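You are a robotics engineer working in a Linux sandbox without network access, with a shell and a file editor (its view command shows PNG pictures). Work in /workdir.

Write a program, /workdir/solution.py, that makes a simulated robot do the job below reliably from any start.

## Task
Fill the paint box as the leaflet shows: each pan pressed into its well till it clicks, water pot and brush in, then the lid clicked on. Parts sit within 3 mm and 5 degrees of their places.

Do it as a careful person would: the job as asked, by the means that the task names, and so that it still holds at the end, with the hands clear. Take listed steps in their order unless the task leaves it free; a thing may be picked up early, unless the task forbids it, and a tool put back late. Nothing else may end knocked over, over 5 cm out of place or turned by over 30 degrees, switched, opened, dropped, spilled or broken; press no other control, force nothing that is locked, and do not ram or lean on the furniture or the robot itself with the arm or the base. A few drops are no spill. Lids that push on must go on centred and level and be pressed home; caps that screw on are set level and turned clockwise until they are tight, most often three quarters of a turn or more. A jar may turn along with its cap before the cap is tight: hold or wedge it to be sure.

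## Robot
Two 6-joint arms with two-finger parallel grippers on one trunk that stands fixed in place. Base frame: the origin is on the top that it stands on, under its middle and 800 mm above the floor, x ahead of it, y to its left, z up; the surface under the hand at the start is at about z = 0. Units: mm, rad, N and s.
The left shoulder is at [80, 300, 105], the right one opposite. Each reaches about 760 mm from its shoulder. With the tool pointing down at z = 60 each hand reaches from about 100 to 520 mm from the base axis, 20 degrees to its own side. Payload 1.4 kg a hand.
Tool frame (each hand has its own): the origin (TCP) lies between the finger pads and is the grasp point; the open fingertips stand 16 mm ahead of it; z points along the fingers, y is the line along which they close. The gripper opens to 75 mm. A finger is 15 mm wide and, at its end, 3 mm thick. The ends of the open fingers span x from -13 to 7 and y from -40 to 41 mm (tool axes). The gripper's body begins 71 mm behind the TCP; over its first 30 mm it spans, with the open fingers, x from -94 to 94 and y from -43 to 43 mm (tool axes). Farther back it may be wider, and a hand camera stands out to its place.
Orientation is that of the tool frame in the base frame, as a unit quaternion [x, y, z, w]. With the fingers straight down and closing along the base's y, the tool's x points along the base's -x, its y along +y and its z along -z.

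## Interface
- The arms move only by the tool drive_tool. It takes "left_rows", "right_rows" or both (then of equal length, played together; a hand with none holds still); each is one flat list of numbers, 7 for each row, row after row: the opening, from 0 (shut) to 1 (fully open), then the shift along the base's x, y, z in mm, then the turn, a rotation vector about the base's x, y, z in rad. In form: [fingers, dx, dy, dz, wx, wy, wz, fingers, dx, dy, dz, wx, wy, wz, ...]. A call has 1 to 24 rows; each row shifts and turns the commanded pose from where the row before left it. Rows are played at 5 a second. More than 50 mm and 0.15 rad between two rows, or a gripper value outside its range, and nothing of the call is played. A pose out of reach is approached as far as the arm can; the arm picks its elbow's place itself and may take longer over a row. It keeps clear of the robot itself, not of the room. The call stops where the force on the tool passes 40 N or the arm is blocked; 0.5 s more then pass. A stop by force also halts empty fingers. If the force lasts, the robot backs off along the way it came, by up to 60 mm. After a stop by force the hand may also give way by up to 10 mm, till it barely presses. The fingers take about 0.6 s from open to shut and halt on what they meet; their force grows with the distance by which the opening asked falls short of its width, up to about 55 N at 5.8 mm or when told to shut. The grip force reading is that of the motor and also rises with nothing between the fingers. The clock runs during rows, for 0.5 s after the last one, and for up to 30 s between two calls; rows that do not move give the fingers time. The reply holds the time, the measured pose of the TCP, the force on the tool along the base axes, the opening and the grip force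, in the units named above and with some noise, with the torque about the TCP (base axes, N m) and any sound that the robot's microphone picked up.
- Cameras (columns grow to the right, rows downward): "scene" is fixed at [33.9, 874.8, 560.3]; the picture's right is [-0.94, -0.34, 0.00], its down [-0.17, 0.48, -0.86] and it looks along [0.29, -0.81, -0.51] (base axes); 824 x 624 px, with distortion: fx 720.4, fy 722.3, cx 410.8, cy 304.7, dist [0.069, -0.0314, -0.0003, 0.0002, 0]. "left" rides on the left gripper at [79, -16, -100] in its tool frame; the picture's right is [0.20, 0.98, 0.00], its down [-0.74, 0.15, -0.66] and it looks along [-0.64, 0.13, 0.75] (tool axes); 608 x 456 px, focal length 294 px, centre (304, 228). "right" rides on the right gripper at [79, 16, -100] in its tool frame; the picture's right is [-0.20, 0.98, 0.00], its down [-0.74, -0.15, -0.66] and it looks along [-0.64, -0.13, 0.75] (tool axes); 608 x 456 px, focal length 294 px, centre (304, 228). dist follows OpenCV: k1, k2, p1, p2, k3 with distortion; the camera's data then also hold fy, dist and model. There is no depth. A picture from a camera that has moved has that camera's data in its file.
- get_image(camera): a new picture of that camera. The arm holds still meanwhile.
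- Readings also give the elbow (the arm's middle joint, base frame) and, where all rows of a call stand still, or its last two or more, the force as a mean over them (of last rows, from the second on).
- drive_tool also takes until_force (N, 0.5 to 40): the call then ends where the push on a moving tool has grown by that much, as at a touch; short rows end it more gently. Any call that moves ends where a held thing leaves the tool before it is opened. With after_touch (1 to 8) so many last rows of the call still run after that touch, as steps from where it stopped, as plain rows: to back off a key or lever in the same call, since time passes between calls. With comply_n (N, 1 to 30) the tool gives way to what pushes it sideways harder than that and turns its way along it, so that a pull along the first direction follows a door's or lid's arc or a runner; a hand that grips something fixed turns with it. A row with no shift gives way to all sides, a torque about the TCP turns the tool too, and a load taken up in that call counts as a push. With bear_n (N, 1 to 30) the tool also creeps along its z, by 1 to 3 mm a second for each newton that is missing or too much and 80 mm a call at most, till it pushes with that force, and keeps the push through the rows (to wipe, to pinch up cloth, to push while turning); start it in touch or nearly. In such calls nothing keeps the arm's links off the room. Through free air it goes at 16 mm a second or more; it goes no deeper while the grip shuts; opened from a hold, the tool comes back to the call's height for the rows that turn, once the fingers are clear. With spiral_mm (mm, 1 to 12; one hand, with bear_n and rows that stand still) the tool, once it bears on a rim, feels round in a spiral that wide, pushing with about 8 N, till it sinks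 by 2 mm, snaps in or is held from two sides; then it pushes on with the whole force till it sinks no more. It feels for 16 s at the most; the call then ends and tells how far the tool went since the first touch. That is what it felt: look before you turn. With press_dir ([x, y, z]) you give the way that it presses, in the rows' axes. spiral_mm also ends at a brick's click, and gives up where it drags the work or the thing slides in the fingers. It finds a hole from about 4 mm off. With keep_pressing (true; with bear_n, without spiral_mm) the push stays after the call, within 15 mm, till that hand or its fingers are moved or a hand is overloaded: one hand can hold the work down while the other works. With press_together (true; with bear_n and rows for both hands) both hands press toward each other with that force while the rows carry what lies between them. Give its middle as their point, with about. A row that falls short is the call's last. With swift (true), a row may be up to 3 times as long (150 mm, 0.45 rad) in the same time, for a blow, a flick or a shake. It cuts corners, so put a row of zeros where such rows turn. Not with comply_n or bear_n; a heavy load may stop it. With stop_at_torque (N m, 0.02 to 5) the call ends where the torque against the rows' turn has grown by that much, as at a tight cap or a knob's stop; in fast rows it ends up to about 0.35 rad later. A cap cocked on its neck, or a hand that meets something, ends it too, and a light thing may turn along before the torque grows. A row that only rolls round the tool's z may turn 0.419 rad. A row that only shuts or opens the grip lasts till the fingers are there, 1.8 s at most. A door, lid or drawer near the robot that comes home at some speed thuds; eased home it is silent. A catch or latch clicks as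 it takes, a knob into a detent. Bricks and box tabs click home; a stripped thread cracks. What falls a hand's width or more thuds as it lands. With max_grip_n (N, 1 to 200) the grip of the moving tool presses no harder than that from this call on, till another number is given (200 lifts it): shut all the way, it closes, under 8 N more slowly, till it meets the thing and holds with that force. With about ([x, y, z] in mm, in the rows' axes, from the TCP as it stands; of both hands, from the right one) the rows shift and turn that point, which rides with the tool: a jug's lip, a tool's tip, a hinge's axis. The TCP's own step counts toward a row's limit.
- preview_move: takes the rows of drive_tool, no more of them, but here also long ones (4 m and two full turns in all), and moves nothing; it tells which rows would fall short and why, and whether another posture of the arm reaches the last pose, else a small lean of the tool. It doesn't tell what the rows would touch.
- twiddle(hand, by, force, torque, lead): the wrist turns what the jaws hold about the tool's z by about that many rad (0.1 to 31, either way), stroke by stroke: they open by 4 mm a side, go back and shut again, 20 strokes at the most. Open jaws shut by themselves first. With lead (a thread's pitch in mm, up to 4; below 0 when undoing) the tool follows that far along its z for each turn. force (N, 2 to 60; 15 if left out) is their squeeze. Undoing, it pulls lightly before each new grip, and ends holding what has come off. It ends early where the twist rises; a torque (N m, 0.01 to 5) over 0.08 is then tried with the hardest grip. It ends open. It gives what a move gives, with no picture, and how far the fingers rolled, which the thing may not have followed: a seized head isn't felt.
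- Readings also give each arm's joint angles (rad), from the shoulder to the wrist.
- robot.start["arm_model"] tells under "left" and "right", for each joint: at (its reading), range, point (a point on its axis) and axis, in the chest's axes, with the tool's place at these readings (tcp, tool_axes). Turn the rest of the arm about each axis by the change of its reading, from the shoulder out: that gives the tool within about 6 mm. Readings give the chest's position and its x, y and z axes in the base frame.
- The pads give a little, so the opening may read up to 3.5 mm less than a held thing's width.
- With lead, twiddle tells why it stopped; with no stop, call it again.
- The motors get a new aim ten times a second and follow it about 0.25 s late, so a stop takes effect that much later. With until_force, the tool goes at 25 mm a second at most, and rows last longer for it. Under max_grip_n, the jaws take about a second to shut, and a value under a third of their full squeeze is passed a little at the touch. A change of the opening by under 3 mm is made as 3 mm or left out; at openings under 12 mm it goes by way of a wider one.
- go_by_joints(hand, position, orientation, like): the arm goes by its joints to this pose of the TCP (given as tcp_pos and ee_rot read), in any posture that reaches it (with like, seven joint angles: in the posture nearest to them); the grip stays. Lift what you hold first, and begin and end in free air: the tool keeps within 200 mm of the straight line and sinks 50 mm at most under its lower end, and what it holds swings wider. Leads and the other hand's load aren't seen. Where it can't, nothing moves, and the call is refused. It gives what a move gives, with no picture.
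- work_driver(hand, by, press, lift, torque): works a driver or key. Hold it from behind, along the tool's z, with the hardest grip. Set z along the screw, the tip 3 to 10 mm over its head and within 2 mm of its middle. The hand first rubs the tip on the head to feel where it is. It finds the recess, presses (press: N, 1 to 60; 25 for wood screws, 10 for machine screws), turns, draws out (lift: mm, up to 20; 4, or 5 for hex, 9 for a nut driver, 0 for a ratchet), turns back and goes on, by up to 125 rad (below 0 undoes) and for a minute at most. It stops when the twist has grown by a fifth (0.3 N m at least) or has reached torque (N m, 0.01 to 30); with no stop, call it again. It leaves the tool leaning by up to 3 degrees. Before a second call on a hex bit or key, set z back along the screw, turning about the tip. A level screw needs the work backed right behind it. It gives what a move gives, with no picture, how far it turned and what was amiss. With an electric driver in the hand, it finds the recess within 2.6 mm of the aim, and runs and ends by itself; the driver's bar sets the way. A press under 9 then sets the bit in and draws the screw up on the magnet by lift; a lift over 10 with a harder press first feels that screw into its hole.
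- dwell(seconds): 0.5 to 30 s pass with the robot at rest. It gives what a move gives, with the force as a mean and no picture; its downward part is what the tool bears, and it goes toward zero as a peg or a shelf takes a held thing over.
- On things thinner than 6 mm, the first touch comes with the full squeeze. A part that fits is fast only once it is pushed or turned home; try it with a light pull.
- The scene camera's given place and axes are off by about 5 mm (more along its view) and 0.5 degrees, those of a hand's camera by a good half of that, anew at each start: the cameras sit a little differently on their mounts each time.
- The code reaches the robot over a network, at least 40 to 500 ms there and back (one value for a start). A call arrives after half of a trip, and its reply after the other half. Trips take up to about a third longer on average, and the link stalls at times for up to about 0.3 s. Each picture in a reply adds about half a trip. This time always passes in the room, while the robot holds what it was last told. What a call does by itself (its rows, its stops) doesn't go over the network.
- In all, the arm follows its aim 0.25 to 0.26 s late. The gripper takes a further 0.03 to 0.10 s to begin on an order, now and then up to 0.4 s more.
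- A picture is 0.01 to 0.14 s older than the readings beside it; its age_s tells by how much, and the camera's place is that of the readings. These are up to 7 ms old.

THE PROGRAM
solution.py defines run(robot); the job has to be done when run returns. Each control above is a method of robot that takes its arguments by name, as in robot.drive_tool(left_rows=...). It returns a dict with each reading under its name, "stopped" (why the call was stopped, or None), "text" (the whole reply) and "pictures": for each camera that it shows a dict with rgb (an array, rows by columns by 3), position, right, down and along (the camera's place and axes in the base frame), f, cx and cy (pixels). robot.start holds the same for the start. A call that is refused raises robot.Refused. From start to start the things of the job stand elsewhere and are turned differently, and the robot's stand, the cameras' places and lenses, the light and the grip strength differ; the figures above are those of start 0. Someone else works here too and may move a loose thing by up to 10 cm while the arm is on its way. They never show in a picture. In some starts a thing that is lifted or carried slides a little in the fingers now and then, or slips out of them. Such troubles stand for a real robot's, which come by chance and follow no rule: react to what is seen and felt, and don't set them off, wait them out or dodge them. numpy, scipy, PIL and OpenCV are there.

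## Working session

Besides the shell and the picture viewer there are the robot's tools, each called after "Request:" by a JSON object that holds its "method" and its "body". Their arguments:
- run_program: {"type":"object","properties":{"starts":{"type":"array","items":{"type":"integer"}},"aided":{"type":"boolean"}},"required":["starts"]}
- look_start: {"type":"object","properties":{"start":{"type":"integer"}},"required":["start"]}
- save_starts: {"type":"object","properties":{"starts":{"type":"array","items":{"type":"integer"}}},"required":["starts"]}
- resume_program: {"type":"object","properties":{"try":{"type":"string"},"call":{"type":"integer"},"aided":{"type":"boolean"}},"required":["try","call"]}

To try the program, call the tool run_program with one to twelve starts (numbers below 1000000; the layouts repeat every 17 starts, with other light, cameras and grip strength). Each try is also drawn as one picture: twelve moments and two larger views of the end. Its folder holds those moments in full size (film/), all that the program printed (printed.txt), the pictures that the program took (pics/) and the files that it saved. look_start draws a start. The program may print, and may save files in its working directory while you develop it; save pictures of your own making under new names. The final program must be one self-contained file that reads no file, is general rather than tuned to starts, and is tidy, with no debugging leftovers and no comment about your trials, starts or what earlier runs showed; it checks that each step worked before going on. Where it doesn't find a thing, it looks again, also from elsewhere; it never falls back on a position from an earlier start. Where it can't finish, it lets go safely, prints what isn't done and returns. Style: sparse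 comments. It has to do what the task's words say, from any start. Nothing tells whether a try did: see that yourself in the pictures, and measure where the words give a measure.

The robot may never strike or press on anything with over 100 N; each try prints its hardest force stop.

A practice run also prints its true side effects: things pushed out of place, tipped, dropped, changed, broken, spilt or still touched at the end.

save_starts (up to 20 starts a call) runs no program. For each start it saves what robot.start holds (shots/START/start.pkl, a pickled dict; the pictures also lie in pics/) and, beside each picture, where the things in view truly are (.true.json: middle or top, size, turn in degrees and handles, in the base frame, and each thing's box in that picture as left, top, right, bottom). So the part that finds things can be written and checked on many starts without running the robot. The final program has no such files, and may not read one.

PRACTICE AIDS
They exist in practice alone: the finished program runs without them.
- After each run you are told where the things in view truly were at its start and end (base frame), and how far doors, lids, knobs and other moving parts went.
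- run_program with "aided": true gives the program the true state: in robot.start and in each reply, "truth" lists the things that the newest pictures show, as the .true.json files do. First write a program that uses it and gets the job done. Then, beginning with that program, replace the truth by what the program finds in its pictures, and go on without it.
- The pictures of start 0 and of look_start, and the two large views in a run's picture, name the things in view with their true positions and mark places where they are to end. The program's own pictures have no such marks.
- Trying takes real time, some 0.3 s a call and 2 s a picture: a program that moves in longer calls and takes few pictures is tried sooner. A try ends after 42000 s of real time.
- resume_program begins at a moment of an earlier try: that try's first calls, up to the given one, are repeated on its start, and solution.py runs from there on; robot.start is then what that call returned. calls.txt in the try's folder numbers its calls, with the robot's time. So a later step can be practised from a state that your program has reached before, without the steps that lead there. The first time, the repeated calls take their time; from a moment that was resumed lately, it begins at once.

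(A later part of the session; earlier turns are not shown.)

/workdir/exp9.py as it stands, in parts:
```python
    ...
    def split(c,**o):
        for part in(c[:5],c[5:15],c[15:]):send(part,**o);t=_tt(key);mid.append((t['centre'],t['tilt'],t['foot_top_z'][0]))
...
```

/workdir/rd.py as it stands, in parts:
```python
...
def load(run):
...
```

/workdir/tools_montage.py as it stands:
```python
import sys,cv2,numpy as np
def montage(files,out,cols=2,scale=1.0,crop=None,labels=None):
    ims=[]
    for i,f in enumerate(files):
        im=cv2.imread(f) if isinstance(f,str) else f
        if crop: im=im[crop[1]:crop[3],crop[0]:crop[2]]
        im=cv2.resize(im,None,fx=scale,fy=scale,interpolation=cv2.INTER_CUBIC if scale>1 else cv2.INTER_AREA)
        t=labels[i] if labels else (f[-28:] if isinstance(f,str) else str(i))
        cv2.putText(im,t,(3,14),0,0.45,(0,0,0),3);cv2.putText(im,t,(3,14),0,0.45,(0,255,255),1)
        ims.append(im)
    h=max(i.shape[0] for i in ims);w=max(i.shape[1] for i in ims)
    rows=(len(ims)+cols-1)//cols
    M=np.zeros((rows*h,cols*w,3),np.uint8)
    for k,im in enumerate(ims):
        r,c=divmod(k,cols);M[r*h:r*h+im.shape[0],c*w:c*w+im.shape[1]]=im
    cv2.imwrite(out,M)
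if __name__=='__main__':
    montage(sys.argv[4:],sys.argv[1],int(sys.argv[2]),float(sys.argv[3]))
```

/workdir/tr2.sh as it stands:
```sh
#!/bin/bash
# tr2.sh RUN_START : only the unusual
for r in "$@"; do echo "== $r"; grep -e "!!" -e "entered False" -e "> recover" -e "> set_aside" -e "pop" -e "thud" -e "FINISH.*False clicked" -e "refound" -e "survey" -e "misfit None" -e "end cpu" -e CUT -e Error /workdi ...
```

```bash
cd /workdir; ./tr2.sh 024_start100 024_start138 024_start144 024_start145 024_start110 024_start115 024_start108 024_start109 024_start124 024_start152
```

```text
== 024_start100
[284 580s]   !! pick the fingers do not hold it as they should
[284 580s]  > recover
[286 583s]  > set_aside
[470 970s] end cpu 89 pics 97
== 024_start138
[197 431s]   entered False [0] [-2.   6.4  4.1  1.3  0.6  0.7] true [217.0, 88.0, 36.0] h-89.0 l1
[247 534s]   entered False [3] [ 4.4 -4.4  5.4 -1.2 -0.9  0.3] true [224.0, 41.0, 36.0] h90.0 l3
[311 656s] FINISH green pan False clicked False cpu 45
[319 671s] FINISH green pan False clicked False cpu 47
[498 1047s] end cpu 64 pics 107
== 024_start144
[554 1124s] end cpu 89 pics 109
== 024_start145
[84 210s]   !! plan no way to take it was found
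[84 210s]  > recover
[93 238s]   !! pick the left hand was stopped: out of reach
[93 238s]  > recover
[103 261s]   !! pick the left hand was stopped: out of reach
[103 261s]  > recover
[446 913s]   entered False [0] [-1.3  6.5  3.8  0.6  0.8  0.2] true [220.0, -75.0, 36.0] h-89.0 l1
[567 1154s] end cpu 121 pics 114
== 024_start110
[377 792s]   entered False [0] [ 1.5  1.8  5.2  0.5 -0.4 -0.1] true [271.0, -145.0, 36.0] h-90.0 l1
[543 1131s] end cpu 88 pics 107
== 024_start115
[93 210s]  > recover
[102 231s]  > recover
[111 251s]  > recover
[307 637s]   entered False [2] [ 1.7 -0.9  5.9 -0.6 -0.5 -0.1] true [220.0, 4.0, 36.0] h90.0 l1
[315 653s]   entered False [2, 1] [-0.9 -0.4  3.2 -0.2  0.   0.1] true [219.0, 4.0, 33.0] h91.0 l0
[473 966s] end cpu 95 pics 108
== 024_start108
[444 980s] end cpu 70 pics 91
== 024_start109
[394 854s] end cpu 56 pics 82
== 024_start124
[48 126s]  > recover
[63 155s] survey left
[77 189s] survey right
[320 683s]   entered False [0] [ 2.1  3.1  5.4  0.4 -1.1 -0.2] true [271.0, -107.0, 36.0] h-89.0 l1
[329 700s]   entered False [0, 1] [-0.1  2.8  4.   0.8 -0.7  0.2] true [269.0, -107.0, 35.0] h-89.0 l1
[558 1161s] end cpu 109 pics 121
== 024_start152
[401 833s] end cpu 68 pics 85
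```

```bash
cd /workdir && for s in 100 138 145 109 124; do echo == $s; grep -B1 FINISH runs/024_start$s/trace.txt | grep misfit | cut -c1-150; done; ls runs/024_start138 runs/024_start138/film
```

```text
== 100
[68 161s]   misfit [ 2.2  0.9  3.9  1.  -0.8  0. ] true [318.0, 30.0, 30.0] h-90.0 l0
[97 214s]   misfit [ 1.7  0.8  3.2  1.2 -1.1  0.1] true [318.0, -8.0, 30.0] h90.0 l0
[124 267s]   misfit [ 1.3  0.7  1.9  0.8 -0.5  0.1] true [318.0, -46.0, 30.0] h91.0 l0
[154 325s]   misfit [ 2.1  0.9  3.5  1.9 -0.4 -0.6] true [318.0, -83.0, 30.0] h91.0 l0
[197 408s]   misfit [ 1.7  0.4  2.6 -2.1 -0.5  1.6] true [269.0, 31.0, 30.0] h91.0 l0
[256 519s]   misfit [ 0.5  0.2  1.  -0.8  0.4 -0.2] true [269.0, -7.0, 30.0] h-90.0 l0
[343 702s]   misfit [ 0.2  0.1  0.2 -0.6  1.3 -0.1] true [269.0, -45.0, 30.0] h-90.0 l0
[370 753s]   misfit [ 0.4  0.3  0.5  1.2  0.5 -0.4] true [269.0, -83.0, 30.0] h91.0 l0
[414 854s]   misfit [ 0.6  0.5 -0.1 -0.  -0.2 -0.6] true [299.0, -124.0, 36.0] h-164.0 l0
[438 904s]   misfit [ 0.2  0.7  0.   0.  -0.   0. ] true [237.0, -49.0, 29.0] h-180.0 l90
[469 966s]   misfit [-0.4  0.  -0.1  0.1 -0.  -0. ] true [285.0, -49.0, 50.0] h90.0 l0
== 138
[69 159s]   misfit [ 2.   0.9  3.4  0.4  0.  -0.5] true [268.0, 80.0, 30.0] h-90.0 l0
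[109 245s]   misfit [ 1.2  0.6  2.3  2.4  0.4 -1.1] true [268.0, 42.0, 30.0] h90.0 l0
[149 325s]   misfit [ 0.8  0.2  1.5 -0.7  0.4  0.1] true [268.0, 4.0, 30.0] h-90.0 l0
[178 386s]   misfit [ 1.4  0.   2.9 -0.4  0.7  0.9] true [268.0, -34.0, 30.0] h-89.0 l0
[227 486s]   misfit [ 0.8  0.2  1.2 -1.   0.6  0.2] true [219.0, 80.0, 30.0] h-90.0 l0
[277 590s]   misfit [-0.4 -0.  -0.7 -0.4  1.7  0.2] true [219.0, 42.0, 30.0] h90.0 l0
[311 656s]   misfit [-0.3  2.   3.4 -8.8  5.2 -3.9] true [216.0, 2.0, 36.0] h-90.0 l0
[319 671s]   misfit [ 2.5  2.6  4.1 -4.5  1.5  1. ] true [216.0, 2.0, 36.0] h-90.0 l0
[360 756s]   misfit [-0.3  0.3  0.4  1.1  1.3 -0.2] true [219.0, 4.0, 30.0] h-89.0 l0
[416 869s]   misfit [-0.3 -0.2 -0.5  0.2  1.4  0.3] true [219.0, -34.0, 30.0] h91.0 l0
[442 926s]   misfit [ 2.2 -0.5 -1.2 -2.5 -0.2 -0.9] true [250.0, -75.0, 36.0] h134.0 l0
[467 980s]   misfit [-0.2  1.   0.  -0.  -0.   0. ] true [188.0, 1.0, 28.0] h0.0 l90
[497 1042s]   misfit [-0.4  0.1 -0.3  0.  -0.1 -0.2] true [236.0, 0.0, 50.0] h-90.0 l0
== 145
[69 162s]   misfit [ 1.5  0.2  2.6 -1.1  0.5  0.3] true [268.0, 30.0, 30.0] h90.0 l0
[181 410s]   misfit [ 0.7  0.   1.3 -0.1  0.7 -0.2] true [268.0, -8.0, 30.0] h90.0 l0
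[222 488s]   misfit [-0.7 -0.1 -0.9  0.5  2.4 -0.2] true [268.0, -46.0, 30.0] h90.0 l0
[252 542s]   misfit [ 0.8 -0.   1.6  0.2  1.2 -0.6] true [268.0, -84.0, 30.0] h90.0 l0
[318 676s]   misfit [-0.1 -0.2 -0.3 -0.6  1.7 -0.2] true [219.0, 30.0, 30.0] h-90.0 l0
[380 788s]   misfit [-0.1  0.  -0.2  2.1  1.4 -0.4] true [219.0, -8.0, 30.0] h-89.0 l0
[425 872s]   misfit [ 0.7 -0.4  1.2  0.1  0.9 -0. ] true [219.0, -46.0, 30.0] h-89.0 l0
[480 973s]   misfit [ 0.1 -0.3  0.2  0.6  1.2  0.2] true [219.0, -84.0, 30.0] h-89.0 l0
[508 1039s]   misfit [ 0.4  1.9 -1.5  1.5 -0.9 -0.3] true [248.0, -125.0, 36.0] h60.0 l0
[534 1090s]   misfit [ 0.6  0.9  0.   0.  -0.  -0.5] true [188.0, -49.0, 28.0] h-4.0 l90
[566 1150s]   misfit [-0.4  0.   0.1  0.1  0.   0. ] true [235.0, -50.0, 50.0] h-90.0 l0
== 109
[73 177s]   misfit [ 2.2  0.9  3.8 -0.3 -0.5 -0.4] true [318.0, 30.0, 30.0] h89.0 l0
[103 235s]   misfit [ 1.9  0.8  3.1  1.3 -0.8  0.2] true [318.0, -8.0, 30.0] h91.0 l0
[128 287s]   misfit [ 1.5  0.7  2.2  0.3 -0.4  0.2] true [318.0, -46.0, 30.0] h-90.0 l0
[171 378s]   misfit [ 1.8  0.7  3.1  2.5  0.1 -0.9] true [318.0, -84.0, 30.0] h-89.0 l0
[198 436s]   misfit [ 1.7  0.4  2.6 -0.5 -0.6  0.9] true [269.0, 30.0, 30.0] h-89.0 l0
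[238 516s]   misfit [ 1.   0.2  1.9 -1.1 -0.  -0.3] true [269.0, -8.0, 30.0] h-91.0 l0
[280 599s]   misfit [ 0.4  0.1  0.9 -0.2  1.1  0.3] true [270.0, -45.0, 30.0] h-89.0 l0
[308 659s]   misfit [ 0.5 -0.1  0.7 -2.1  1.   1.4] true [269.0, -83.0, 30.0] h-89.0 l0
[337 732s]   misfit [ 0.3  0.9 -1.   1.6 -2.   0.4] true [299.0, -125.0, 36.0] h-123.0 l0
[363 786s]   misfit [ 0.3  0.8  0.   0.  -0.  -0.2] true [238.0, -48.0, 28.0] h-4.0 l90
[393 849s]   misfit [-0.4 -0.1  0.   0.1 -0.1  0. ] true [286.0, -49.0, 50.0] h90.0 l0
== 124
[107 263s]   misfit [ 1.9  0.7  2.4  1.7 -0.2 -0.4] true [317.0, -70.0, 30.0] h-90.0 l0
[138 327s]   misfit [-0.  -0.4 -0.7 -0.9 -2.1  0.2] true [318.0, -107.0, 30.0] h90.0 l0
[198 448s]   misfit [ 0.  -0.  -0.2 -0.6  0.   0.9] true [318.0, -145.0, 30.0] h91.0 l0
[240 522s]   misfit [-0.   0.5  1.   0.7  1.4 -1.7] true [318.0, -183.0, 30.0] h-91.0 l0
[284 607s]   misfit [ 0.2 -0.1  0.2 -1.1  1.8  0.8] true [269.0, -69.0, 30.0] h90.0 l0
[361 757s]   misfit [ 0.7  1.6  2.4  1.8 -1.8  0.1] true [269.0, -107.0, 30.0] h-90.0 l0
[417 872s]   misfit [ 0.   0.1  0.1 -0.5  1.  -0.7] true [269.0, -145.0, 30.0] h-90.0 l0
[473 984s]   misfit [-0.7 -1.  -2.1 -1.8  1.6 -0.2] true [269.0, -183.0, 30.0] h-90.0 l0
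[502 1051s]   misfit [ 1.6  2.1 -2.7  1.9 -1.9 -0.4] true [299.0, -224.0, 36.0] h92.0 l0
[528 1101s]   misfit [ 0.9  0.6  0.   0.  -0.   0.1] true [238.0, -149.0, 29.0] h-180.0 l90
[557 1157s]   misfit [-0.2  0.2 -0.3  0.1 -0.3  0.2] true [285.0, -149.0, 50.0] h90.0 l0
runs/024_start138:
calls.txt
film
film.png
log.pkl
pics
printed.txt
solution.py
trace.txt

runs/024_start138/film:
00_0s.png
01_43s.png
02_79s.png
03_143s.png
04_181s.png
05_254s.png
06_320s.png
07_446s.png
08_560s.png
09_782s.png
10_916s.png
11_1047s.png
```

```bash
cd /workdir && grep -n "" runs/024_start145/trace.txt | sed -n '28,90p' | cut -c1-210
```

```text
28:[53 136s]    box [-1.6  0.2  0.1  0.1  0.  -0.4] (296, 0.94)
29:[56 139s]   hold [-0.1 -0.2  0.1  0.  -0.1 -0.2] 0.82 [275.4  43.   45.1] h-87 l14 true [270.0, 33.0, 45.0] h91.0 l13
30:[56 139s]    box [-1.4 -0.2  0.3 -0.   0.  -0.2] (265, 0.92)
31:[60 150s]   entered True [2] [-1.  -1.7  1.2 -0.3 -0.2 -0.4] true [267.0, 30.0, 31.0] h90.0 l1
32:[63 154s]    * ['heard: snap'] None [[0.9, -2.0, 17.3], [1.4, -1.6, 0.8]]
33:[64 155s]   press True 2 true [268.0, 30.0, 30.0] h90.0 l1
34:[64 155s]   at [ 0.1 -0.8 -0.2 -0.7 -0.3 -0.2] true [268.0, 30.0, 30.0] h90.0 l1
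35:[67 160s]  let go true [268.0, 30.0, 30.0] h90.0 l0
36:[69 162s]    box [-0.3 -1.  -0.6  0.1  0.  -0.1] (378, 0.96)
37:[69 162s]   misfit [ 1.5  0.2  2.6 -1.1  0.5  0.3] true [268.0, 30.0, 30.0] h90.0 l0
38:[69 162s] FINISH yellow pan True clicked True cpu 31
39:[73 174s]   notice [('[ 294.8 -241.7   10.3] h79 l0', 0.26, 26)]
40:[76 183s]   notice [('[ 292.8 -215.7   15.8] h1 l0', 0.31, 16)]
41:[78 190s]   notice [('[ 290.5 -239.6   16. ] h17 l30', 0.23, 21)]
42:[81 199s]   notice [('[ 304.1 -220.6   29.2] h162 l24', 0.23, 22)]
43:[84 210s]   notice [('[128.1 259.   14.6] h-98 l85', 0.81, 49)]
44:[84 210s] FOUND orange pan [128.1 259.   14.6] h-98 l85 0.81 true [134.0, 253.0, 11.0] h-14.0 l90
45:[84 210s]   !! plan no way to take it was found
46:[84 210s]  > recover
47:[88 222s]   notice [('[129.  261.6  10.4] h-118 l89', 0.78, 48)]
48:[88 222s] FOUND orange pan [129.  261.6  10.4] h-118 l89 0.78 true [134.0, 253.0, 11.0] h-14.0 l90
49:[88 222s] plan left g 86 w 32 pitch 132 picklean 43 put [181.6 185.3  21. ] h45 l106 6.6s
50:[90 233s]   notice [('[128.5 259.9  13. ] h-165 l89', 0.83, 47)]
51:[93 238s]   !! pick the left hand was stopped: out of reach
52:[93 238s]  > recover
53:[97 244s]   notice [('[129.3 262.3   8.4] h-102 l90', 0.78, 48)]
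54:[97 244s] FOUND orange pan [129.3 262.3   8.4] h-102 l90 0.78 true [134.0, 253.0, 11.0] h-14.0 l90
55:[97 244s] plan left g 86 w 32 pitch 132 picklean 42 put [181.3 190.3  21. ] h45 l106 6.5s
56:[99 254s]   notice [('[128.7 260.2  13.2] h136 l89', 0.86, 49)]
57:[103 261s]   !! pick the left hand was stopped: out of reach
58:[103 261s]  > recover
59:[107 266s]   notice [('[128.7 260.   12.1] h97 l89', 0.89, 56)]
60:[107 266s] FOUND orange pan [128.7 260.   12.1] h97 l89 0.89 true [134.0, 253.0, 11.0] h-14.0 l90
61:[107 266s] plan left g 85 w 32 pitch 120 picklean 31 put [351.9 175.8  19.8] h45 l90 6.5s
62:[109 277s]   notice [('[128.2 260.1  13.7] h137 l87', 0.76, 48)]
63:[115 287s]  picked gap 32.0 hold-nominal [-0.  0. -0.  0.  0.  0.]
64:[115 287s]  > put_down
65:[118 295s]   hold [ 0.1  0.   0.   0.  -1.7 -0. ] 0.83 [350.4 175.6  34.1] h-150 l92 true [349.0, 163.0, 35.0] h18.0 l92
66:[119 297s]   at [ 75.9 173.5 -10.5 -86.2  33.3 -37.3] true [351.0, 162.0, 20.0] h-76.0 l90
67:[122 301s]  let go true [351.0, 162.0, 20.0] h-123.0 l90
68:[125 309s]   notice [('[351.8 178.2  18. ] h169 l91', 0.91, 51)]
69:[125 309s] FOUND orange pan [351.8 178.2  18. ] h169 l91 0.91 true [351.0, 162.0, 20.0] h-123.0 l90
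70:[125 309s] plan left g 10 w 32 pitch 60 picklean 31 put [303.5 124.2  21.2] h0 l30 0.3s
71:[127 315s]   notice [('[349.8 178.   16.6] h-19 l89', 0.71, 47)]
72:[134 326s]  picked gap 31.8 hold-nominal [ 0.9  0.  -1.5  0.   0.   0. ]
73:[134 326s]  > put_down
74:[136 330s]   hold [ 1.7  0.2  2.5  0.1  0.1 -0.6] 0.67 [302.1 125.   33.9] h0 l31 true [297.0, 115.0, 35.0] h178.0 l32
75:[137 333s]   at [ 24.8 125.6  -9.3  23.9  23.8  85. ] true [296.0, 118.0, 21.0] h178.0 l31
76:[140 338s]  let go true [297.0, 118.0, 17.0] h175.0 l0
77:[142 341s]   notice [('[300.1 130.5  15.3] h-1 l0', 0.86, 69)]
78:[142 341s] FOUND orange pan [300.1 130.5  15.3] h-1 l0 0.86 true [297.0, 118.0, 17.0] h175.0 l0
79:[142 341s] plan left g 15 w 32 pitch 0 picklean 0 seat 0.0s
80:[144 345s]   notice [('[301.  130.   15.2] h-1 l0', 0.8, 68)]
81:[150 355s]  picked gap 32.0 hold-nominal [-0.8  0.  -1.6  0.   0.   0. ]
82:[150 355s]  > insert
83:[152 361s]   hold [ 0.7  0.3  0.3 -0.   0.2  0.2] 0.79 [279.1   3.2  59.7] h-87 l13 true [272.0, -6.0, 60.0] h91.0 l13
84:[152 361s]    box [-1.5  1.2  0.5  0.1 -0.  -0.3] (370, 0.93)
85:[155 364s]   hold [-0.  -0.1 -0.  -0.  -0.  -0.1] 0.79 [279.1   3.4  44.7] h-86 l13 true [272.0, -6.0, 44.0] h91.0 l13
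86:[155 364s]    box [-1.3 -0.1  1.4 -0.   0.   0. ] (327, 0.9)
87:[159 375s]   entered True [2] [-0.1 -1.5  0.8 -0.4  0.   0. ] true [267.0, -8.0, 32.0] h90.0 l1
88:[163 381s]   press False 4 true [267.0, -8.0, 32.0] h90.0 l1
89:[163 381s]   at [ 0.1 -1.2  0.9 -0.6 -0.1 -0.1] true [267.0, -8.0, 32.0] h90.0 l1
90:[166 385s]  let go true [267.0, -8.0, 31.0] h90.0 l0
```

```bash
cd /workdir && grep -n "" runs/024_start115/trace.txt | sed -n '28,80p' | cut -c1-210; echo; grep -n -B12 -A25 "do not hold" runs/024_start100/trace.txt | cut -c1-210
```

```text
28:[55 131s]   at [ 99.6  50.5 -14.3  -0.2   1.  -89.7] true [368.0, 129.0, 18.0] h-178.0 l3
29:[58 136s]  let go true [368.0, 128.0, 17.0] h-178.0 l0
30:[60 139s]   notice [('[376.4 127.   15.2] h1 l0', 0.91, 74)]
31:[60 139s] FOUND yellow pan [376.4 127.   15.2] h1 l0 0.91 true [368.0, 128.0, 17.0] h-178.0 l0
32:[60 139s] plan left g 105 w 22 pitch 0 picklean 0 seat 0.0s
33:[62 144s]   notice [('[378.3 124.7  15. ] h0 l0', 0.89, 75)]
34:[68 154s]  picked gap 21.0 hold-nominal [1. 0. 0. 0. 0. 0.]
35:[68 154s]  > insert
36:[70 159s]   hold [ 1.   0.9 -0.1  0.   0.   0.6] 0.73 [279.3  80.7  62.6] h90 l14 true [271.0, 81.0, 63.0] h-89.0 l14
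37:[70 159s]    box [-2.3  1.  -0.4  0.1  0.3  0.1] (237, 0.99)
38:[72 162s]   hold [ 0.2 -0.2 -0.2  0.   0.   0.3] 0.74 [277.8  81.1  45.2] h90 l14 true [269.0, 82.0, 46.0] h-89.0 l14
39:[72 162s]    box [ 0.1  0.7 -0.9  0.   0.2  0.1] (222, 0.95)
40:[77 176s]   entered True [2] [-1.1 -0.   0.2 -0.3  0.3 -0.1] true [267.0, 80.0, 31.0] h-89.0 l1
41:[80 180s]    * ['heard: snap'] None [[-0.7, -1.4, 17.5], [0.4, -1.1, 0.9]]
42:[81 181s]   press True 2 true [268.0, 80.0, 30.0] h-89.0 l0
43:[81 181s]   at [-1.2  0.1 -0.9 -0.5 -0.  -0.1] true [268.0, 80.0, 30.0] h-89.0 l0
44:[84 185s]  let go true [268.0, 80.0, 30.0] h-89.0 l0
45:[86 190s]    box [-0.6 -1.1 -1.   0.  -0.2 -0.2] (378, 0.96)
46:[86 190s]   misfit [ 1.8  1.1  3.5  2.7 -0.1 -0.6] true [268.0, 80.0, 30.0] h-89.0 l0
47:[86 190s] FINISH yellow pan True clicked True cpu 33
48:[88 195s]   notice []
49:[90 199s]   notice [('[173.6 296.5  16.1] h125 l0', 0.92, 57)]
50:[92 206s]   notice [('[174.6 294.4  17. ] h125 l0', 0.92, 71)]
51:[92 206s] FOUND orange pan [174.6 294.4  17. ] h125 l0 0.92 true [165.0, 293.0, 17.0] h-54.0 l0
52:[92 206s] plan left g 106 w 22 pitch 12 picklean 12 seat 0.0s
53:[93 210s]  > recover
54:[97 216s]   notice [('[173.8 296.   16.3] h125 l0', 0.26, 34), ('[173.8 296.1  16.1] h125 l3', 0.27, 37)]
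55:[99 220s]   notice [('[173.1 296.4  17.4] h125 l0', 0.9, 57)]
56:[101 226s]   notice [('[174.6 294.9  16.7] h125 l0', 0.92, 72)]
57:[101 226s] FOUND orange pan [174.6 294.9  16.7] h125 l0 0.92 true [165.0, 293.0, 17.0] h-54.0 l0
58:[101 226s] plan left g 106 w 22 pitch 12 picklean 12 seat 0.0s
59:[102 231s]  > recover
60:[106 236s]   notice []
61:[108 240s]   notice [('[172.6 297.3  18.6] h126 l0', 0.87, 56)]
62:[110 247s]   notice [('[174.5 295.   17.5] h125 l0', 0.93, 71)]
63:[110 247s] FOUND orange pan [174.5 295.   17.5] h125 l0 0.93 true [165.0, 293.0, 17.0] h-54.0 l0
64:[110 247s] plan left g 106 w 22 pitch 12 picklean 12 seat 0.0s
65:[111 251s]  > recover
66:[115 256s]   notice [('[173.6 296.1  16.7] h126 l0', 0.4, 42), ('[173.6 296.1  16.8] h126 l1', 0.41, 42)]
67:[117 260s]   notice [('[174.  296.4  15.4] h126 l0', 0.92, 58)]
68:[119 267s]   notice [('[174.7 294.5  16.3] h125 l0', 0.92, 72)]
69:[119 267s] FOUND orange pan [174.7 294.5  16.3] h125 l0 0.92 true [165.0, 293.0, 17.0] h-54.0 l0
70:[119 267s] plan left g 107 w 22 pitch 24 picklean 24 seat 0.6s
71:[122 275s]   notice [('[172.6 295.1  19.2] h125 l0', 0.44, 46), ('[172.4 294.9  19.9] h126 l3', 0.45, 46)]
72:[126 283s]  picked gap 21.0 hold-nominal [-0.7  0.  -0.5  0.   0.   0. ]
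73:[126 283s]  > insert
74:[129 293s]   hold [-0.5  0.6  2.   0.1 -0.1  0.7] 0.66 [276.5  42.9  56.4] h-90 l14 true [270.0, 49.0, 55.0] h91.0 l14
75:[129 293s]    box [-1.8 -3.1  1.2 -0.6 -0.2 -0.5] (278, 0.95)
76:[132 296s]   hold [-0.   0.1 -0.  -0.  -0.   0. ] 0.63 [275.8  38.5  44.4] h-90 l13 true [269.0, 44.0, 43.0] h91.0 l13
77:[132 296s]    box [-1.1 -2.8  1.4 -0.7 -0.2 -0.2] (258, 0.92)
78:[137 310s]   entered True [2] [ 1.  -1.2  2.5 -0.7 -0.5  0. ] true [267.0, 42.0, 31.0] h90.0 l1
79:[140 314s]    * ['heard: snap'] None [[-0.3, -2.5, 17.7], [0.2, -0.5, -0.4]]
80:[141 316s]   press True 3 true [267.0, 42.0, 30.0] h90.0 l1

151-[259 526s] FOUND green pan [473.9 271.    5.1] h147 l90 0.89 true [475.0, 266.0, 11.0] h40.0 l90
152-[259 526s] plan left g 7 w 32 pitch 96 picklean 6 put [302.   88.4  19.8] h45 l90 6.6s
153-[261 538s]   notice [('[472.7 272.2   5.2] h76 l89', 0.83, 51)]
154-[268 549s]  picked gap 32.0 hold-nominal [-1.   0.  -1.1  0.   0.   0. ]
155-[268 549s]  > put_down
156-[270 553s]   hold [ 0.3  0.4 -0.8 -0.   0.1 -0.2] 0.88 [298.4  87.9  38.9] h-161 l91 true [298.0, 87.0, 43.0] h-138.0 l90
157-[271 556s]   at [ 31.1 133.8  -9.6 -85.6  34.4 -35.3] true [300.0, 86.0, 25.0] h-44.0 l90
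158-[274 560s]  let go true [301.0, 85.0, 20.0] h32.0 l90
159-[276 565s]   notice [('[299.8  85.5  17.3] h151 l91', 0.96, 51)]
160-[276 565s] FOUND green pan [299.8  85.5  17.3] h151 l91 0.96 true [301.0, 85.0, 20.0] h32.0 l90
161-[276 565s] plan left g 11 w 32 pitch 48 picklean 43 put [231.6 117.4  19.5] h0 l16 0.3s
162-[278 571s]   notice [('[296.1  87.7  16. ] h-173 l91', 0.87, 66)]
163:[284 580s]   !! pick the fingers do not hold it as they should
164-[284 580s]  > recover
165-[286 583s]  > set_aside
166-[289 595s]   at [159.3 255.6  -8.1  90.3 -14.4 -13. ] true [299.0, 86.0, 20.0] h33.0 l90
167-[292 599s]  let go true [299.0, 86.0, 20.0] h33.0 l90
168-[295 606s]   notice []
169-[297 610s]   notice []
170-[299 617s]   notice [('[300.5  90.2  16.6] h-155 l93', 0.88, 54)]
171-[301 622s]   notice [('[299.3  86.1  17.4] h153 l91', 0.95, 52)]
172-[301 622s] FOUND green pan [299.3  86.1  17.4] h153 l91 0.95 true [299.0, 86.0, 20.0] h33.0 l90
173-[301 622s] plan left g 10 w 32 pitch 60 picklean 31 put [231.6 117.4  21.2] h0 l30 0.3s
174-[303 628s]   notice [('[296.1  88.9  16.1] h179 l92', 0.79, 49)]
175-[309 638s]  picked gap 31.7 hold-nominal [-0.   0.  -0.5  0.   0.   0. ]
176-[309 638s]  > put_down
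177-[311 643s]   hold [-2.3  0.  11.1 -0.  -0.3  0.1] 0.75 [237.7 118.   30.2] h0 l30 true [230.0, 119.0, 35.0] h-2.0 l29
178-[312 646s]   at [-38.6 163.8  -7.5  23.6  23.9  87.1] true [223.0, 120.0, 26.0] h-2.0 l29
179-[315 651s]  let go true [215.0, 115.0, 17.0] h-6.0 l0
180-[317 655s]   notice [('[215.5 116.7  15.3] h-6 l0', 0.87, 77)]
181-[317 655s] FOUND green pan [215.5 116.7  15.3] h-6 l0 0.87 true [215.0, 115.0, 17.0] h-6.0 l0
182-[317 655s] plan left g 15 w 32 pitch 0 picklean 0 seat 0.0s
183-[319 659s]   notice [('[216.1 115.8  14.2] h-5 l0', 0.9, 73)]
184-[324 668s]  picked gap 32.0 hold-nominal [-0.5  0.  -0.1  0.   0.   0. ]
185-[324 668s]  > insert
186-[327 674s]   hold [ 0.3  0.4  0.3 -0.  -0.2  0.1] 0.89 [272.  -43.6  63.1] h-90 l14 true [271.0, -41.0, 63.0] h-91.0 l14
187-[327 674s]    box [ 0.1 -1.2  1.1 -0.3  0.   0.2] (226, 0.87)
188-[330 677s]   hold [ 0.1  0.2 -0.2 -0.   0.  -0.1] 0.84 [272.4 -48.5  45.4] h-90 l14 true [273.0, -46.0, 45.0] h-91.0 l14
```

```bash
cd /workdir && cat > t49.py <<'E'
import pickle,sys,numpy as np
np.set_printoptions(precision=1,suppress=True,linewidth=200)
def log(run):
    f=open(f'runs/{run}/log.pkl','rb')
    while True:
        try: yield pickle.load(f)
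        except EOFError: return
run=sys.argv[1];want=set(map(int,sys.argv[2:]))
for i,(name,k,r) in enumerate(log(run)):
    if i in want or (not want and 'out of reach' in r.get('text','')):
        print('---',i,name,{a:(np.reshape(b,(-1,7)).shape if a.endswith('rows') else b) for a,b in k.items()})
        t=[l for l in r['text'].split('\n') if not l.startswith(('right_','chest','truth'))]
        print('\n'.join(l[:400] for l in t))
E
python t49.py 024_start115; python t49.py 024_start145; python t49.py 024_start100 282 283 284 285
```

```text
--- 93 drive_tool {'left_rows': (24, 7)}
time: 210.3
left_tcp_pos: [161.5, 297.3, 67.9]
left_ee_rot: [0.245, 0.96, -0.07, -0.117]
left_force: [0.4, -1.5, 2.3]
left_wrist_torque: [0.06, 0.05, -0.06]
left_finger_gap: 35.9
left_finger_force: 0.0
left_joint angles: [0.059, -0.234, 0.0, 2.328, 1.306, 1.478, -0.45]
left_elbow: [19.1, 302.0, 362.1]
left hand out of reach, approached as far as the arm can: row 10 (row 10: the arm would meet the robot's body; short by 0.0 mm and 0.087 rad)
left joints allow a turn about the tool's z of: [1.396, 0.0]
--- 102 drive_tool {'left_rows': (24, 7)}
time: 230.9
left_tcp_pos: [163.2, 297.8, 67.9]
left_ee_rot: [0.225, 0.965, -0.066, -0.116]
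left_force: [-0.4, -0.8, 2.6]
left_wrist_torque: [0.05, 0.09, -0.09]
left_finger_gap: 35.9
left_finger_force: 0.2
left_joint angles: [0.051, -0.227, 0.0, 2.323, 1.3, 1.482, -0.419]
left_elbow: [21.2, 301.9, 362.0]
left hand out of reach, approached as far as the arm can: row 11 (row 11: the arm would meet the robot's body; short by 1.0 mm and 0.087 rad)
left joints allow a turn about the tool's z of: [1.396, 0.0]
--- 111 drive_tool {'left_rows': (24, 7)}
time: 250.9
left_tcp_pos: [162.5, 298.1, 69.0]
left_ee_rot: [0.218, 0.966, -0.068, -0.117]
left_force: [0.1, -1.8, 2.5]
left_wrist_torque: [0.05, 0.08, -0.1]
left_finger_gap: 35.9
left_finger_force: 0.0
left_joint angles: [0.044, -0.227, 0.0, 2.321, 1.306, 1.48, -0.412]
left_elbow: [20.9, 301.9, 362.0]
left hand out of reach, approached as far as the arm can: row 11 (row 11: the arm would meet the robot's body; short by 1.0 mm and 0.087 rad)
left joints allow a turn about the tool's z of: [1.396, 0.0]
--- 93 drive_tool {'left_rows': (8, 7)}
time: 238.0
left_tcp_pos: [130.0, 254.6, 52.5]
left_ee_rot: [0.096, 0.88, 0.025, -0.464]
left_force: [5.2, 0.9, 5.3]
left_wrist_torque: [-0.17, -0.56, 0.15]
left_finger_gap: 47.0
left_finger_force: 0.1
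left_joint angles: [0.312, 0.45, 0.0, 2.21, 1.442, 1.449, 0.03]
left_elbow: [188.0, 257.9, 342.8]
left hand out of reach, approached as far as the arm can: row 2 (row 2: the arm would meet the robot's body; short by 5.0 mm and 0.017 rad)
left joints allow a turn about the tool's z of: [0.0, -1.396]
--- 103 drive_tool {'left_rows': (7, 7)}
time: 261.3
left_tcp_pos: [130.1, 254.3, 43.7]
left_ee_rot: [0.096, 0.898, 0.016, -0.428]
left_force: [6.2, 1.9, 12.3]
left_wrist_torque: [-0.59, -1.56, 0.53]
left_finger_gap: 46.8
left_finger_force: 0.0
left_joint angles: [0.307, 0.4, 0.0, 2.243, 1.381, 1.445, 0.035]
left_elbow: [177.1, 262.8, 348.0]
left hand out of reach, approached as far as the arm can: row 1 (row 1: the arm would meet the robot's body; short by 4.0 mm and 0.017 rad)
left joints allow a turn about the tool's z of: [0.0, -1.222]
--- 104 drive_tool {'left_rows': (5, 7)}
time: 262.1
left_tcp_pos: [130.6, 254.1, 43.7]
left_ee_rot: [0.096, 0.899, 0.016, -0.428]
left_force: [5.5, 2.2, 10.5]
left_wrist_torque: [-0.51, -1.29, 0.45]
left_finger_gap: 46.8
left_finger_force: 0.0
left_joint angles: [0.307, 0.4, 0.0, 2.241, 1.381, 1.445, 0.035]
left_elbow: [177.1, 262.8, 348.0]
left hand out of reach, approached as far as the arm can: row 1 (row 1: the arm would meet the robot's body; short by 8.0 mm and 0.017 rad)
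left joints allow a turn about the tool's z of: [0.0, -1.222]
--- 282 drive_tool {'left_rows': (3, 7)}
time: 577.0
left_tcp_pos: [309.7, 97.6, 29.1]
left_ee_rot: [-0.343, 0.87, -0.109, -0.337]
left_force: [3.7, 3.1, 5.5]
left_mean force: [5.09, 3.0, 6.28]
left_wrist_torque: [0.56, -0.55, 0.19]
left_finger_gap: 47.0
left_finger_force: 0.1
left_joint angles: [0.297, 0.675, 0.0, 1.63, 1.29, 0.986, 0.911]
left_elbow: [237.0, 246.1, 311.0]
left joints allow a turn about the tool's z of: [3.142, -1.047]
--- 283 drive_tool {'left_rows': (3, 7)}
time: 578.2
left_tcp_pos: [309.7, 97.5, 28.9]
left_ee_rot: [-0.343, 0.87, -0.109, -0.337]
left_force: [4.7, 3.3, 7.2]
left_mean force: [4.63, 3.13, 7.27]
left_wrist_torque: [0.68, -0.53, 0.1]
left_finger_gap: 47.0
left_finger_force: 0.0
left_joint angles: [0.297, 0.675, 0.0, 1.63, 1.29, 0.986, 0.911]
left_elbow: [237.0, 246.1, 311.0]
left joints allow a turn about the tool's z of: [3.142, -1.047]
--- 284 drive_tool {'left_rows': (6, 7), 'max_grip_n': 55}
time: 580.3
left_tcp_pos: [308.8, 96.8, 29.2]
left_ee_rot: [-0.343, 0.87, -0.109, -0.338]
left_force: [2.5, 3.4, 7.5]
left_mean force: [3.11, 3.1, 7.44]
left_wrist_torque: [0.56, -0.53, 0.14]
left_finger_gap: 35.1
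left_finger_force: 59.4
left_joint angles: [0.298, 0.675, 0.0, 1.632, 1.29, 0.984, 0.909]
left_elbow: [237.0, 245.1, 311.0]
left joints allow a turn about the tool's z of: [3.142, -1.047]
--- 285 drive_tool {'left_rows': (5, 7)}
time: 582.0
left_tcp_pos: [307.5, 97.6, 44.7]
left_ee_rot: [-0.344, 0.868, -0.107, -0.341]
left_force: [0.6, 0.8, -3.3]
left_mean force: [0.91, 0.54, -3.87]
left_wrist_torque: [0.06, -0.1, 0.04]
left_finger_gap: 35.1
left_finger_force: 58.9
left_joint angles: [0.298, 0.649, 0.0, 1.613, 1.344, 0.984, 0.909]
left_elbow: [232.1, 247.1, 314.9]
left joints allow a turn about the tool's z of: [3.142, -1.047]
```

```bash
cd /workdir && python t49.py 024_start100 279 280 281 286 287 288 289 290 291 | grep -e "^---" -e tcp_pos -e gap -e finger_force -e "left_force" -e heard -e left.*leaves; sed -n 275,295p runs/024_start100/calls.txt | cut -c1-150; ls runs/024_start100/pics | sed -n '95,125p' | tr '\n' ' '
```

```text
--- 279 drive_tool {'left_rows': (3, 7)}
left_tcp_pos: [312.2, 101.3, 35.0]
left_force: [7.2, -0.9, -1.1]
left_finger_gap: 47.0
left_finger_force: 0.0
--- 280 drive_tool {'left_rows': (3, 7)}
left_tcp_pos: [314.4, 101.7, 37.0]
left_force: [-0.4, 0.5, -4.2]
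left_finger_gap: 47.0
left_finger_force: 0.1
--- 281 drive_tool {'left_rows': (5, 7)}
left_tcp_pos: [310.2, 97.5, 29.7]
left_force: [7.4, 2.7, 2.8]
left_finger_gap: 47.0
left_finger_force: 0.0
--- 286 go_by_joints {'hand': 'left', 'position': [307.5000018782446, 97.60000049328761, 44.70000084792272], 'like': [0.2975275607594728, 0.6497238617074192, 0.0, 1.6130091287346624, 1.3429585803996784, 0.9833694159342593, 0.9095970190243127], 'orientation': [-0.3440877489592063, 0.8682214251047992, -0.10702729133485056, -0.34108699317725794]}
left_tcp_pos: [307.7, 98.0, 44.2]
left_force: [-0.5, 0.4, -0.4]
left_finger_gap: 35.1
left_finger_force: 58.8
--- 287 drive_tool {'left_rows': (24, 7)}
left_tcp_pos: [350.3, 195.6, 103.1]
left_force: [-0.3, 2.1, 1.5]
left_finger_gap: 35.1
left_finger_force: 59.5
--- 288 drive_tool {'left_rows': (17, 7)}
left_tcp_pos: [423.6, 187.3, 59.8]
left_force: [-0.1, 0.9, 1.8]
left_finger_gap: 34.9
left_finger_force: 59.0
--- 289 drive_tool {'left_rows': (6, 7)}
left_tcp_pos: [425.2, 185.8, 41.7]
left_force: [-0.5, 1.1, 2.6]
left_finger_gap: 34.9
left_finger_force: 59.3
--- 290 drive_tool {'left_rows': (3, 7)}
left_tcp_pos: [425.1, 186.0, 41.2]
left_force: [-2.3, 2.7, 2.1]
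left_finger_gap: 45.0
left_finger_force: 0.0
--- 291 drive_tool {'left_rows': (3, 7)}
left_tcp_pos: [422.6, 177.0, 53.3]
left_force: [-6.2, 7.6, -0.3]
left_finger_gap: 45.0
left_finger_force: 0.0
275 564.6 s drive_tool
276 564.7 s get_image
277 570.6 s drive_tool
278 570.8 s get_image
279 572.8 s drive_tool
280 574.1 s drive_tool
281 575.7 s drive_tool
282 577.0 s drive_tool
283 578.2 s drive_tool
284 580.3 s drive_tool
285 582.0 s drive_tool
286 582.9 s go_by_joints
287 588.8 s drive_tool
288 592.8 s drive_tool
289 594.7 s drive_tool
290 596.1 s drive_tool
291 597.4 s drive_tool
292 599.3 s drive_tool
293 604.9 s drive_tool
294 605.8 s drive_tool
295 606.0 s get_image
232_left.json 232_left.png 234_left.json 234_left.png 236_left.json 236_left.png 246_left.json 246_left.png 252_left.json 252_left.png 255_left.json 255_left.png 264_left.json 264_left.png 267_left.json 267_left.png 280_left.json 280_left.png 282_left.json 282_left.png 295_left.json 295_left.png 298_left.json 298_left.png 301_left.json 301_left.png 310_left.json 310_left.png 316_left.json 316_left.png 319_left.json 
```

```bash
cd /workdir && python - <<'E'
from PIL import Image
import glob
fs=['280','282','295','298','301','310']
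ims=[Image.open(f'runs/024_start100/pics/{f}_left.png') for f in fs]
W=Image.new('RGB',(608*3,456*2))
for i,im in enumerate(ims):W.paste(im,(608*(i%3),456*(i//3)))
W.save('tmp/m.png')
E
ls runs/024_start100/pics | grep png | tr '\n' ' ' | cut -c1-2000; python - <<'E'
import pickle
f=open('/workdir/runs/024_start100/log.pkl','rb');i=0
while True:
    try:name,k,r=pickle.load(f)
    except EOFError:break
    if 270<=i<=312 and r.get('truth') and name=='get_image':
        print(i,name,[(t['name'][:6],t['centre'],t['yaw'],t['tilt']) for t in r['truth'] if 'pan' in t['name'] and t['name'][:3] in('gre','bro') or 'pot' in t['name']])
    i+=1
E
```

```text
000_left.png 000_right.png 000_scene.png 004_left.png 007_left.png 009_left.png 012_left.png 014_left.png 017_left.png 021_right.png 023_right.png 026_right.png 028_right.png 031_right.png 033_right.png 036_right.png 039_right.png 042_right.png 048_left.png 051_left.png 054_left.png 057_left.png 059_left.png 070_left.png 073_left.png 087_left.png 090_left.png 092_left.png 102_left.png 105_left.png 121_left.png 123_left.png 126_left.png 135_left.png 138_left.png 151_left.png 154_left.png 156_left.png 166_left.png 169_left.png 184_left.png 187_left.png 189_left.png 200_left.png 203_left.png 217_left.png 219_left.png 232_left.png 234_left.png 236_left.png 246_left.png 252_left.png 255_left.png 264_left.png 267_left.png 280_left.png 282_left.png 295_left.png 298_left.png 301_left.png 310_left.png 316_left.png 319_left.png 337_left.png 339_left.png 341_left.png 343_left.png 345_left.png 354_left.png 360_left.png 362_left.png 371_left.png 374_left.png 387_left.png 389_left.png 392_left.png 398_left.png 401_left.png 416_left.png 419_left.png 421_left.png 427_left.png 433_left.png 438_right.png 447_right.png 449_right.png 460_right.png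 462_right.png 464_right.png 466_right.png 472_right.png 474_right.png 485_right.png 487_right.png 489_right.png 491_right.png 493_right.png 503_right.png 506_right.png 519_right.png 
270 get_image [('little', [291.0, 188.0, 23.0], 74.0, 0), ('green ', [298.0, 87.0, 43.0], -138.0, 90), ('brown ', [344.0, 127.0, 17.0], -90.0, 0)]
276 get_image [('little', [291.0, 188.0, 23.0], 74.0, 0), ('green ', [301.0, 85.0, 20.0], 32.0, 90), ('brown ', [344.0, 127.0, 17.0], -90.0, 0)]
278 get_image [('little', [291.0, 188.0, 23.0], 74.0, 0), ('green ', [301.0, 85.0, 20.0], 32.0, 90), ('brown ', [344.0, 127.0, 17.0], -90.0, 0)]
295 get_image [('little', [291.0, 188.0, 23.0], 74.0, 0), ('green ', [299.0, 86.0, 20.0], 33.0, 90), ('brown ', [414.0, 156.0, 17.0], 121.0, 0)]
297 get_image [('little', [291.0, 188.0, 23.0], 74.0, 0), ('green ', [299.0, 86.0, 20.0], 33.0, 90), ('brown ', [414.0, 156.0, 17.0], 121.0, 0)]
299 get_image [('little', [291.0, 188.0, 23.0], 74.0, 0), ('green ', [299.0, 86.0, 20.0], 33.0, 90), ('brown ', [414.0, 156.0, 17.0], 121.0, 0)]
301 get_image [('little', [291.0, 188.0, 23.0], 74.0, 0), ('green ', [299.0, 86.0, 20.0], 33.0, 90), ('brown ', [414.0, 156.0, 17.0], 121.0, 0)]
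303 get_image [('little', [291.0, 188.0, 23.0], 74.0, 0), ('green ', [299.0, 86.0, 20.0], 33.0, 90), ('brown ', [414.0, 156.0, 17.0], 121.0, 0)]
311 get_image [('little', [291.0, 188.0, 23.0], 74.0, 0), ('green ', [230.0, 119.0, 35.0], -2.0, 29), ('brown ', [414.0, 156.0, 17.0], 121.0, 0)]
```

View /workdir/tmp/m.png

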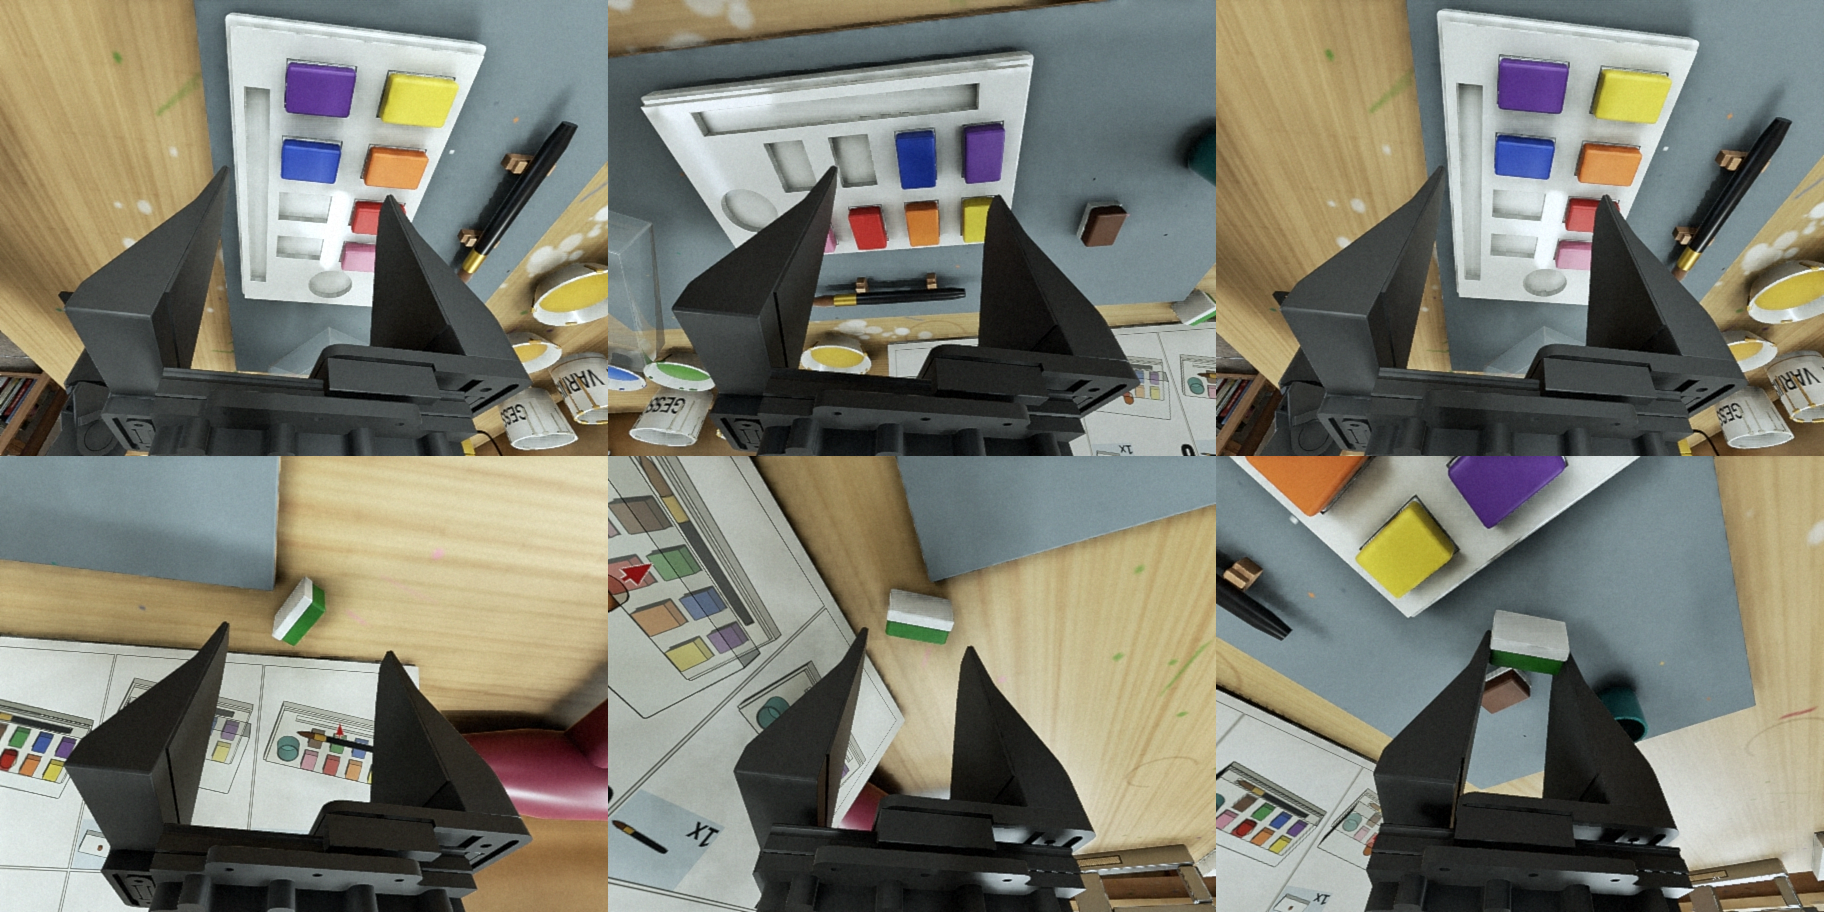

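```bash
cd /workdir && cat grab.py st.py ed.py | head -90
```

```text
"""grab.py RUN [lastcall]: replays a run with its own solution.py; saves the state at every picture to RUN/states.pkl"""
import sys,glob,pickle,os,copy,numpy as np
run=glob.glob('/workdir/runs/'+sys.argv[1]+'*')[0];last=int(sys.argv[2]) if len(sys.argv)>2 else 10**9
class Stop(BaseException):pass
class Replay:
    class Refused(Exception):pass
    def __init__(s):s.f=open(run+'/log.pkl','rb');s.start=pickle.load(s.f)[2];s.n=0
    def __getattr__(s,name):
        def call(**k):
            try:n,kk,r=pickle.load(s.f)
            except EOFError:raise Stop
            s.n+=1
            if n!=name:print('diverged at',s.n);raise Stop
            if s.n>last:raise Stop
            return r
        return call
os.chdir('/workdir/tmp');ns={};exec(compile(open(run+'/solution.py').read(),'sol','exec'),ns)
R=Replay();S={};B=[]
init=ns['Bench'].__init__
def i2(s,r):init(s,r);B.append(s)
ns['Bench'].__init__=i2
look=ns['Arm'].look
def l2(a):
    v=look(a);b=B[0];f=sys._getframe(1);who=[]
    while f:who.append(f.f_code.co_name);f=f.f_back
    S[R.n]=dict(side=a.side,picture=v.picture,q=v.q,gap=v.gap,bias=a.bias.copy(),mount=a.mount,white=a.white,load=a.load and a.load.name,hold=a.hold,
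      box=b.box if b.calibration else None,P=b.calibration.P.copy() if b.calibration else None,biases=[x.bias.copy() for x in b.arms],seated=[t.name for t in b.things if t.seated],
      where={t.name:b.where(t) for t in b.things} if b.calibration else {},truth=dict(ns['_R'][0].truth),who=[w for w in who if w in('view_load','find','pick','finish','survey','calibrate','insert','put_down')])
    return v
ns['Arm'].look=l2
try:ns['run'](R,False)
except Stop:pass
st=dict(R.start);pickle.dump((st,S),open(run+'/states.pkl','wb'));print(len(S),'states')
import glob,sys,pickle,json,time
from tools_montage import montage
for _f in sorted(glob.glob('/workdir/src/*.py')): exec(compile(open(_f).read(),_f,'exec'))
np.set_printoptions(precision=1,suppress=True,linewidth=200)
class Fake:
    def __init__(s,st):s.start=st
def states(run):return pickle.load(open(glob.glob('/workdir/runs/'+run+'*')[0]+'/states.pkl','rb'))
def restore(st,s):
    j=Job(Fake(st));b=j.bench;a=b.arms[s['side']=='right']
    for x,bias in zip(b.arms,s['biases']):x.bias=bias.copy()
    a.q,a.gap,a.mount,a.white,a.hold=s['q'],s['gap'],s['mount'],s['white'],s['hold'];a.width=a.gap;a.grasped=a.hold
    b.named={t.name:t for t in b.things};a.load=b.named.get(s['load']);b.busy=a
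    if s['box'] is not None:b.calibration=Calibration(b.arms,s['box']);b.calibration.P=s['P'].copy()
    for t in b.things:
        t.seated=t.name in s['seated'];T=s['where'].get(t.name)
        if T is not None and not t.seated:t.leads=[Sighting(T,.6,0,T[:3,3])]
    a.look=lambda:a.view(s['picture'],s['q'],s['gap'])
    return j,b,a,a.look()
def true(s,name):
    k={'water pot':'little','brush':'short','lid':'paint box lid'}.get(name,name.split()[0]);return [t for n,t in s['truth'].items() if n.startswith(k)][0]
def bgr(v):return np.ascontiguousarray(np.asarray(v.picture['rgb'])[...,::-1])
def dots(im,uv,c,s=1,o=0,r=1.):
    for x in (uv-o+.5)*s-.5:
        if abs(x).max()<5000:cv2.circle(im,tuple(int(k*16) for k in x),int(16*r),c,-1,cv2.LINE_AA,4)
def zoom(v,p,r,s,th=None,T=None,mask=True):
    u=np.round(v.project(p)).astype(int).clip(-200,800)-r;cut=lambda im:cv2.copyMakeBorder(im,500,500,500,500,cv2.BORDER_CONSTANT)[u[1]+500:u[1]+500+2*r,u[0]+500:u[0]+500+2*r]
    im=cv2.resize(cut(bgr(v)),None,fx=s,fy=s,interpolation=cv2.INTER_CUBIC)
    if mask:cv2.drawContours(im,cv2.findContours(cv2.resize(cut(v.hidden),None,fx=s,fy=s,interpolation=cv2.INTER_NEAREST),cv2.RETR_LIST,cv2.CHAIN_APPROX_NONE)[0],-1,(255,0,255),1)
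    if T is not None:
        P,f,n,w,c=th.find_edges(v,T,2);x=v.project(apply(T,P));ok=(c>.5)&(abs(((x-f)*n).sum(1))<1)
        dots(im,x[(w>0)&ok],(0,255,0),s,u);dots(im,x[(w>0)&~ok],(0,0,255),s,u);dots(im,x[w==0],(160,160,160),s,u,.7)
    return im
def fT(T):return 'None' if T is None else f'{T[:3,3]} h{heading(T):.0f} l{lean(T):.1f}'
def dT(A,B):return offset(A,B)*[1,1,1,57.3,57.3,57.3]
def sub(f,*pairs):
    f='/workdir/src/'+{'a':'a_base','b':'b_arm','c':'c_view','d':'d_box','e':'e_things','f':'f_bench','g':'g_job'}[f]+'.py'
    s=open(f).read()
    for a,b in pairs:
        assert a in s,(f,a)
        s=s.replace(a,b)
    open(f,'w').write(s)
def between(f,a,b,new):
    f='/workdir/src/'+{'a':'a_base','b':'b_arm','c':'c_view','d':'d_box','e':'e_things','f':'f_bench','g':'g_job'}[f]+'.py'
    s=open(f).read();i=s.index(a);j=s.index(b,i+1) if b else len(s)
    open(f,'w').write(s[:i]+new+s[j:])
```

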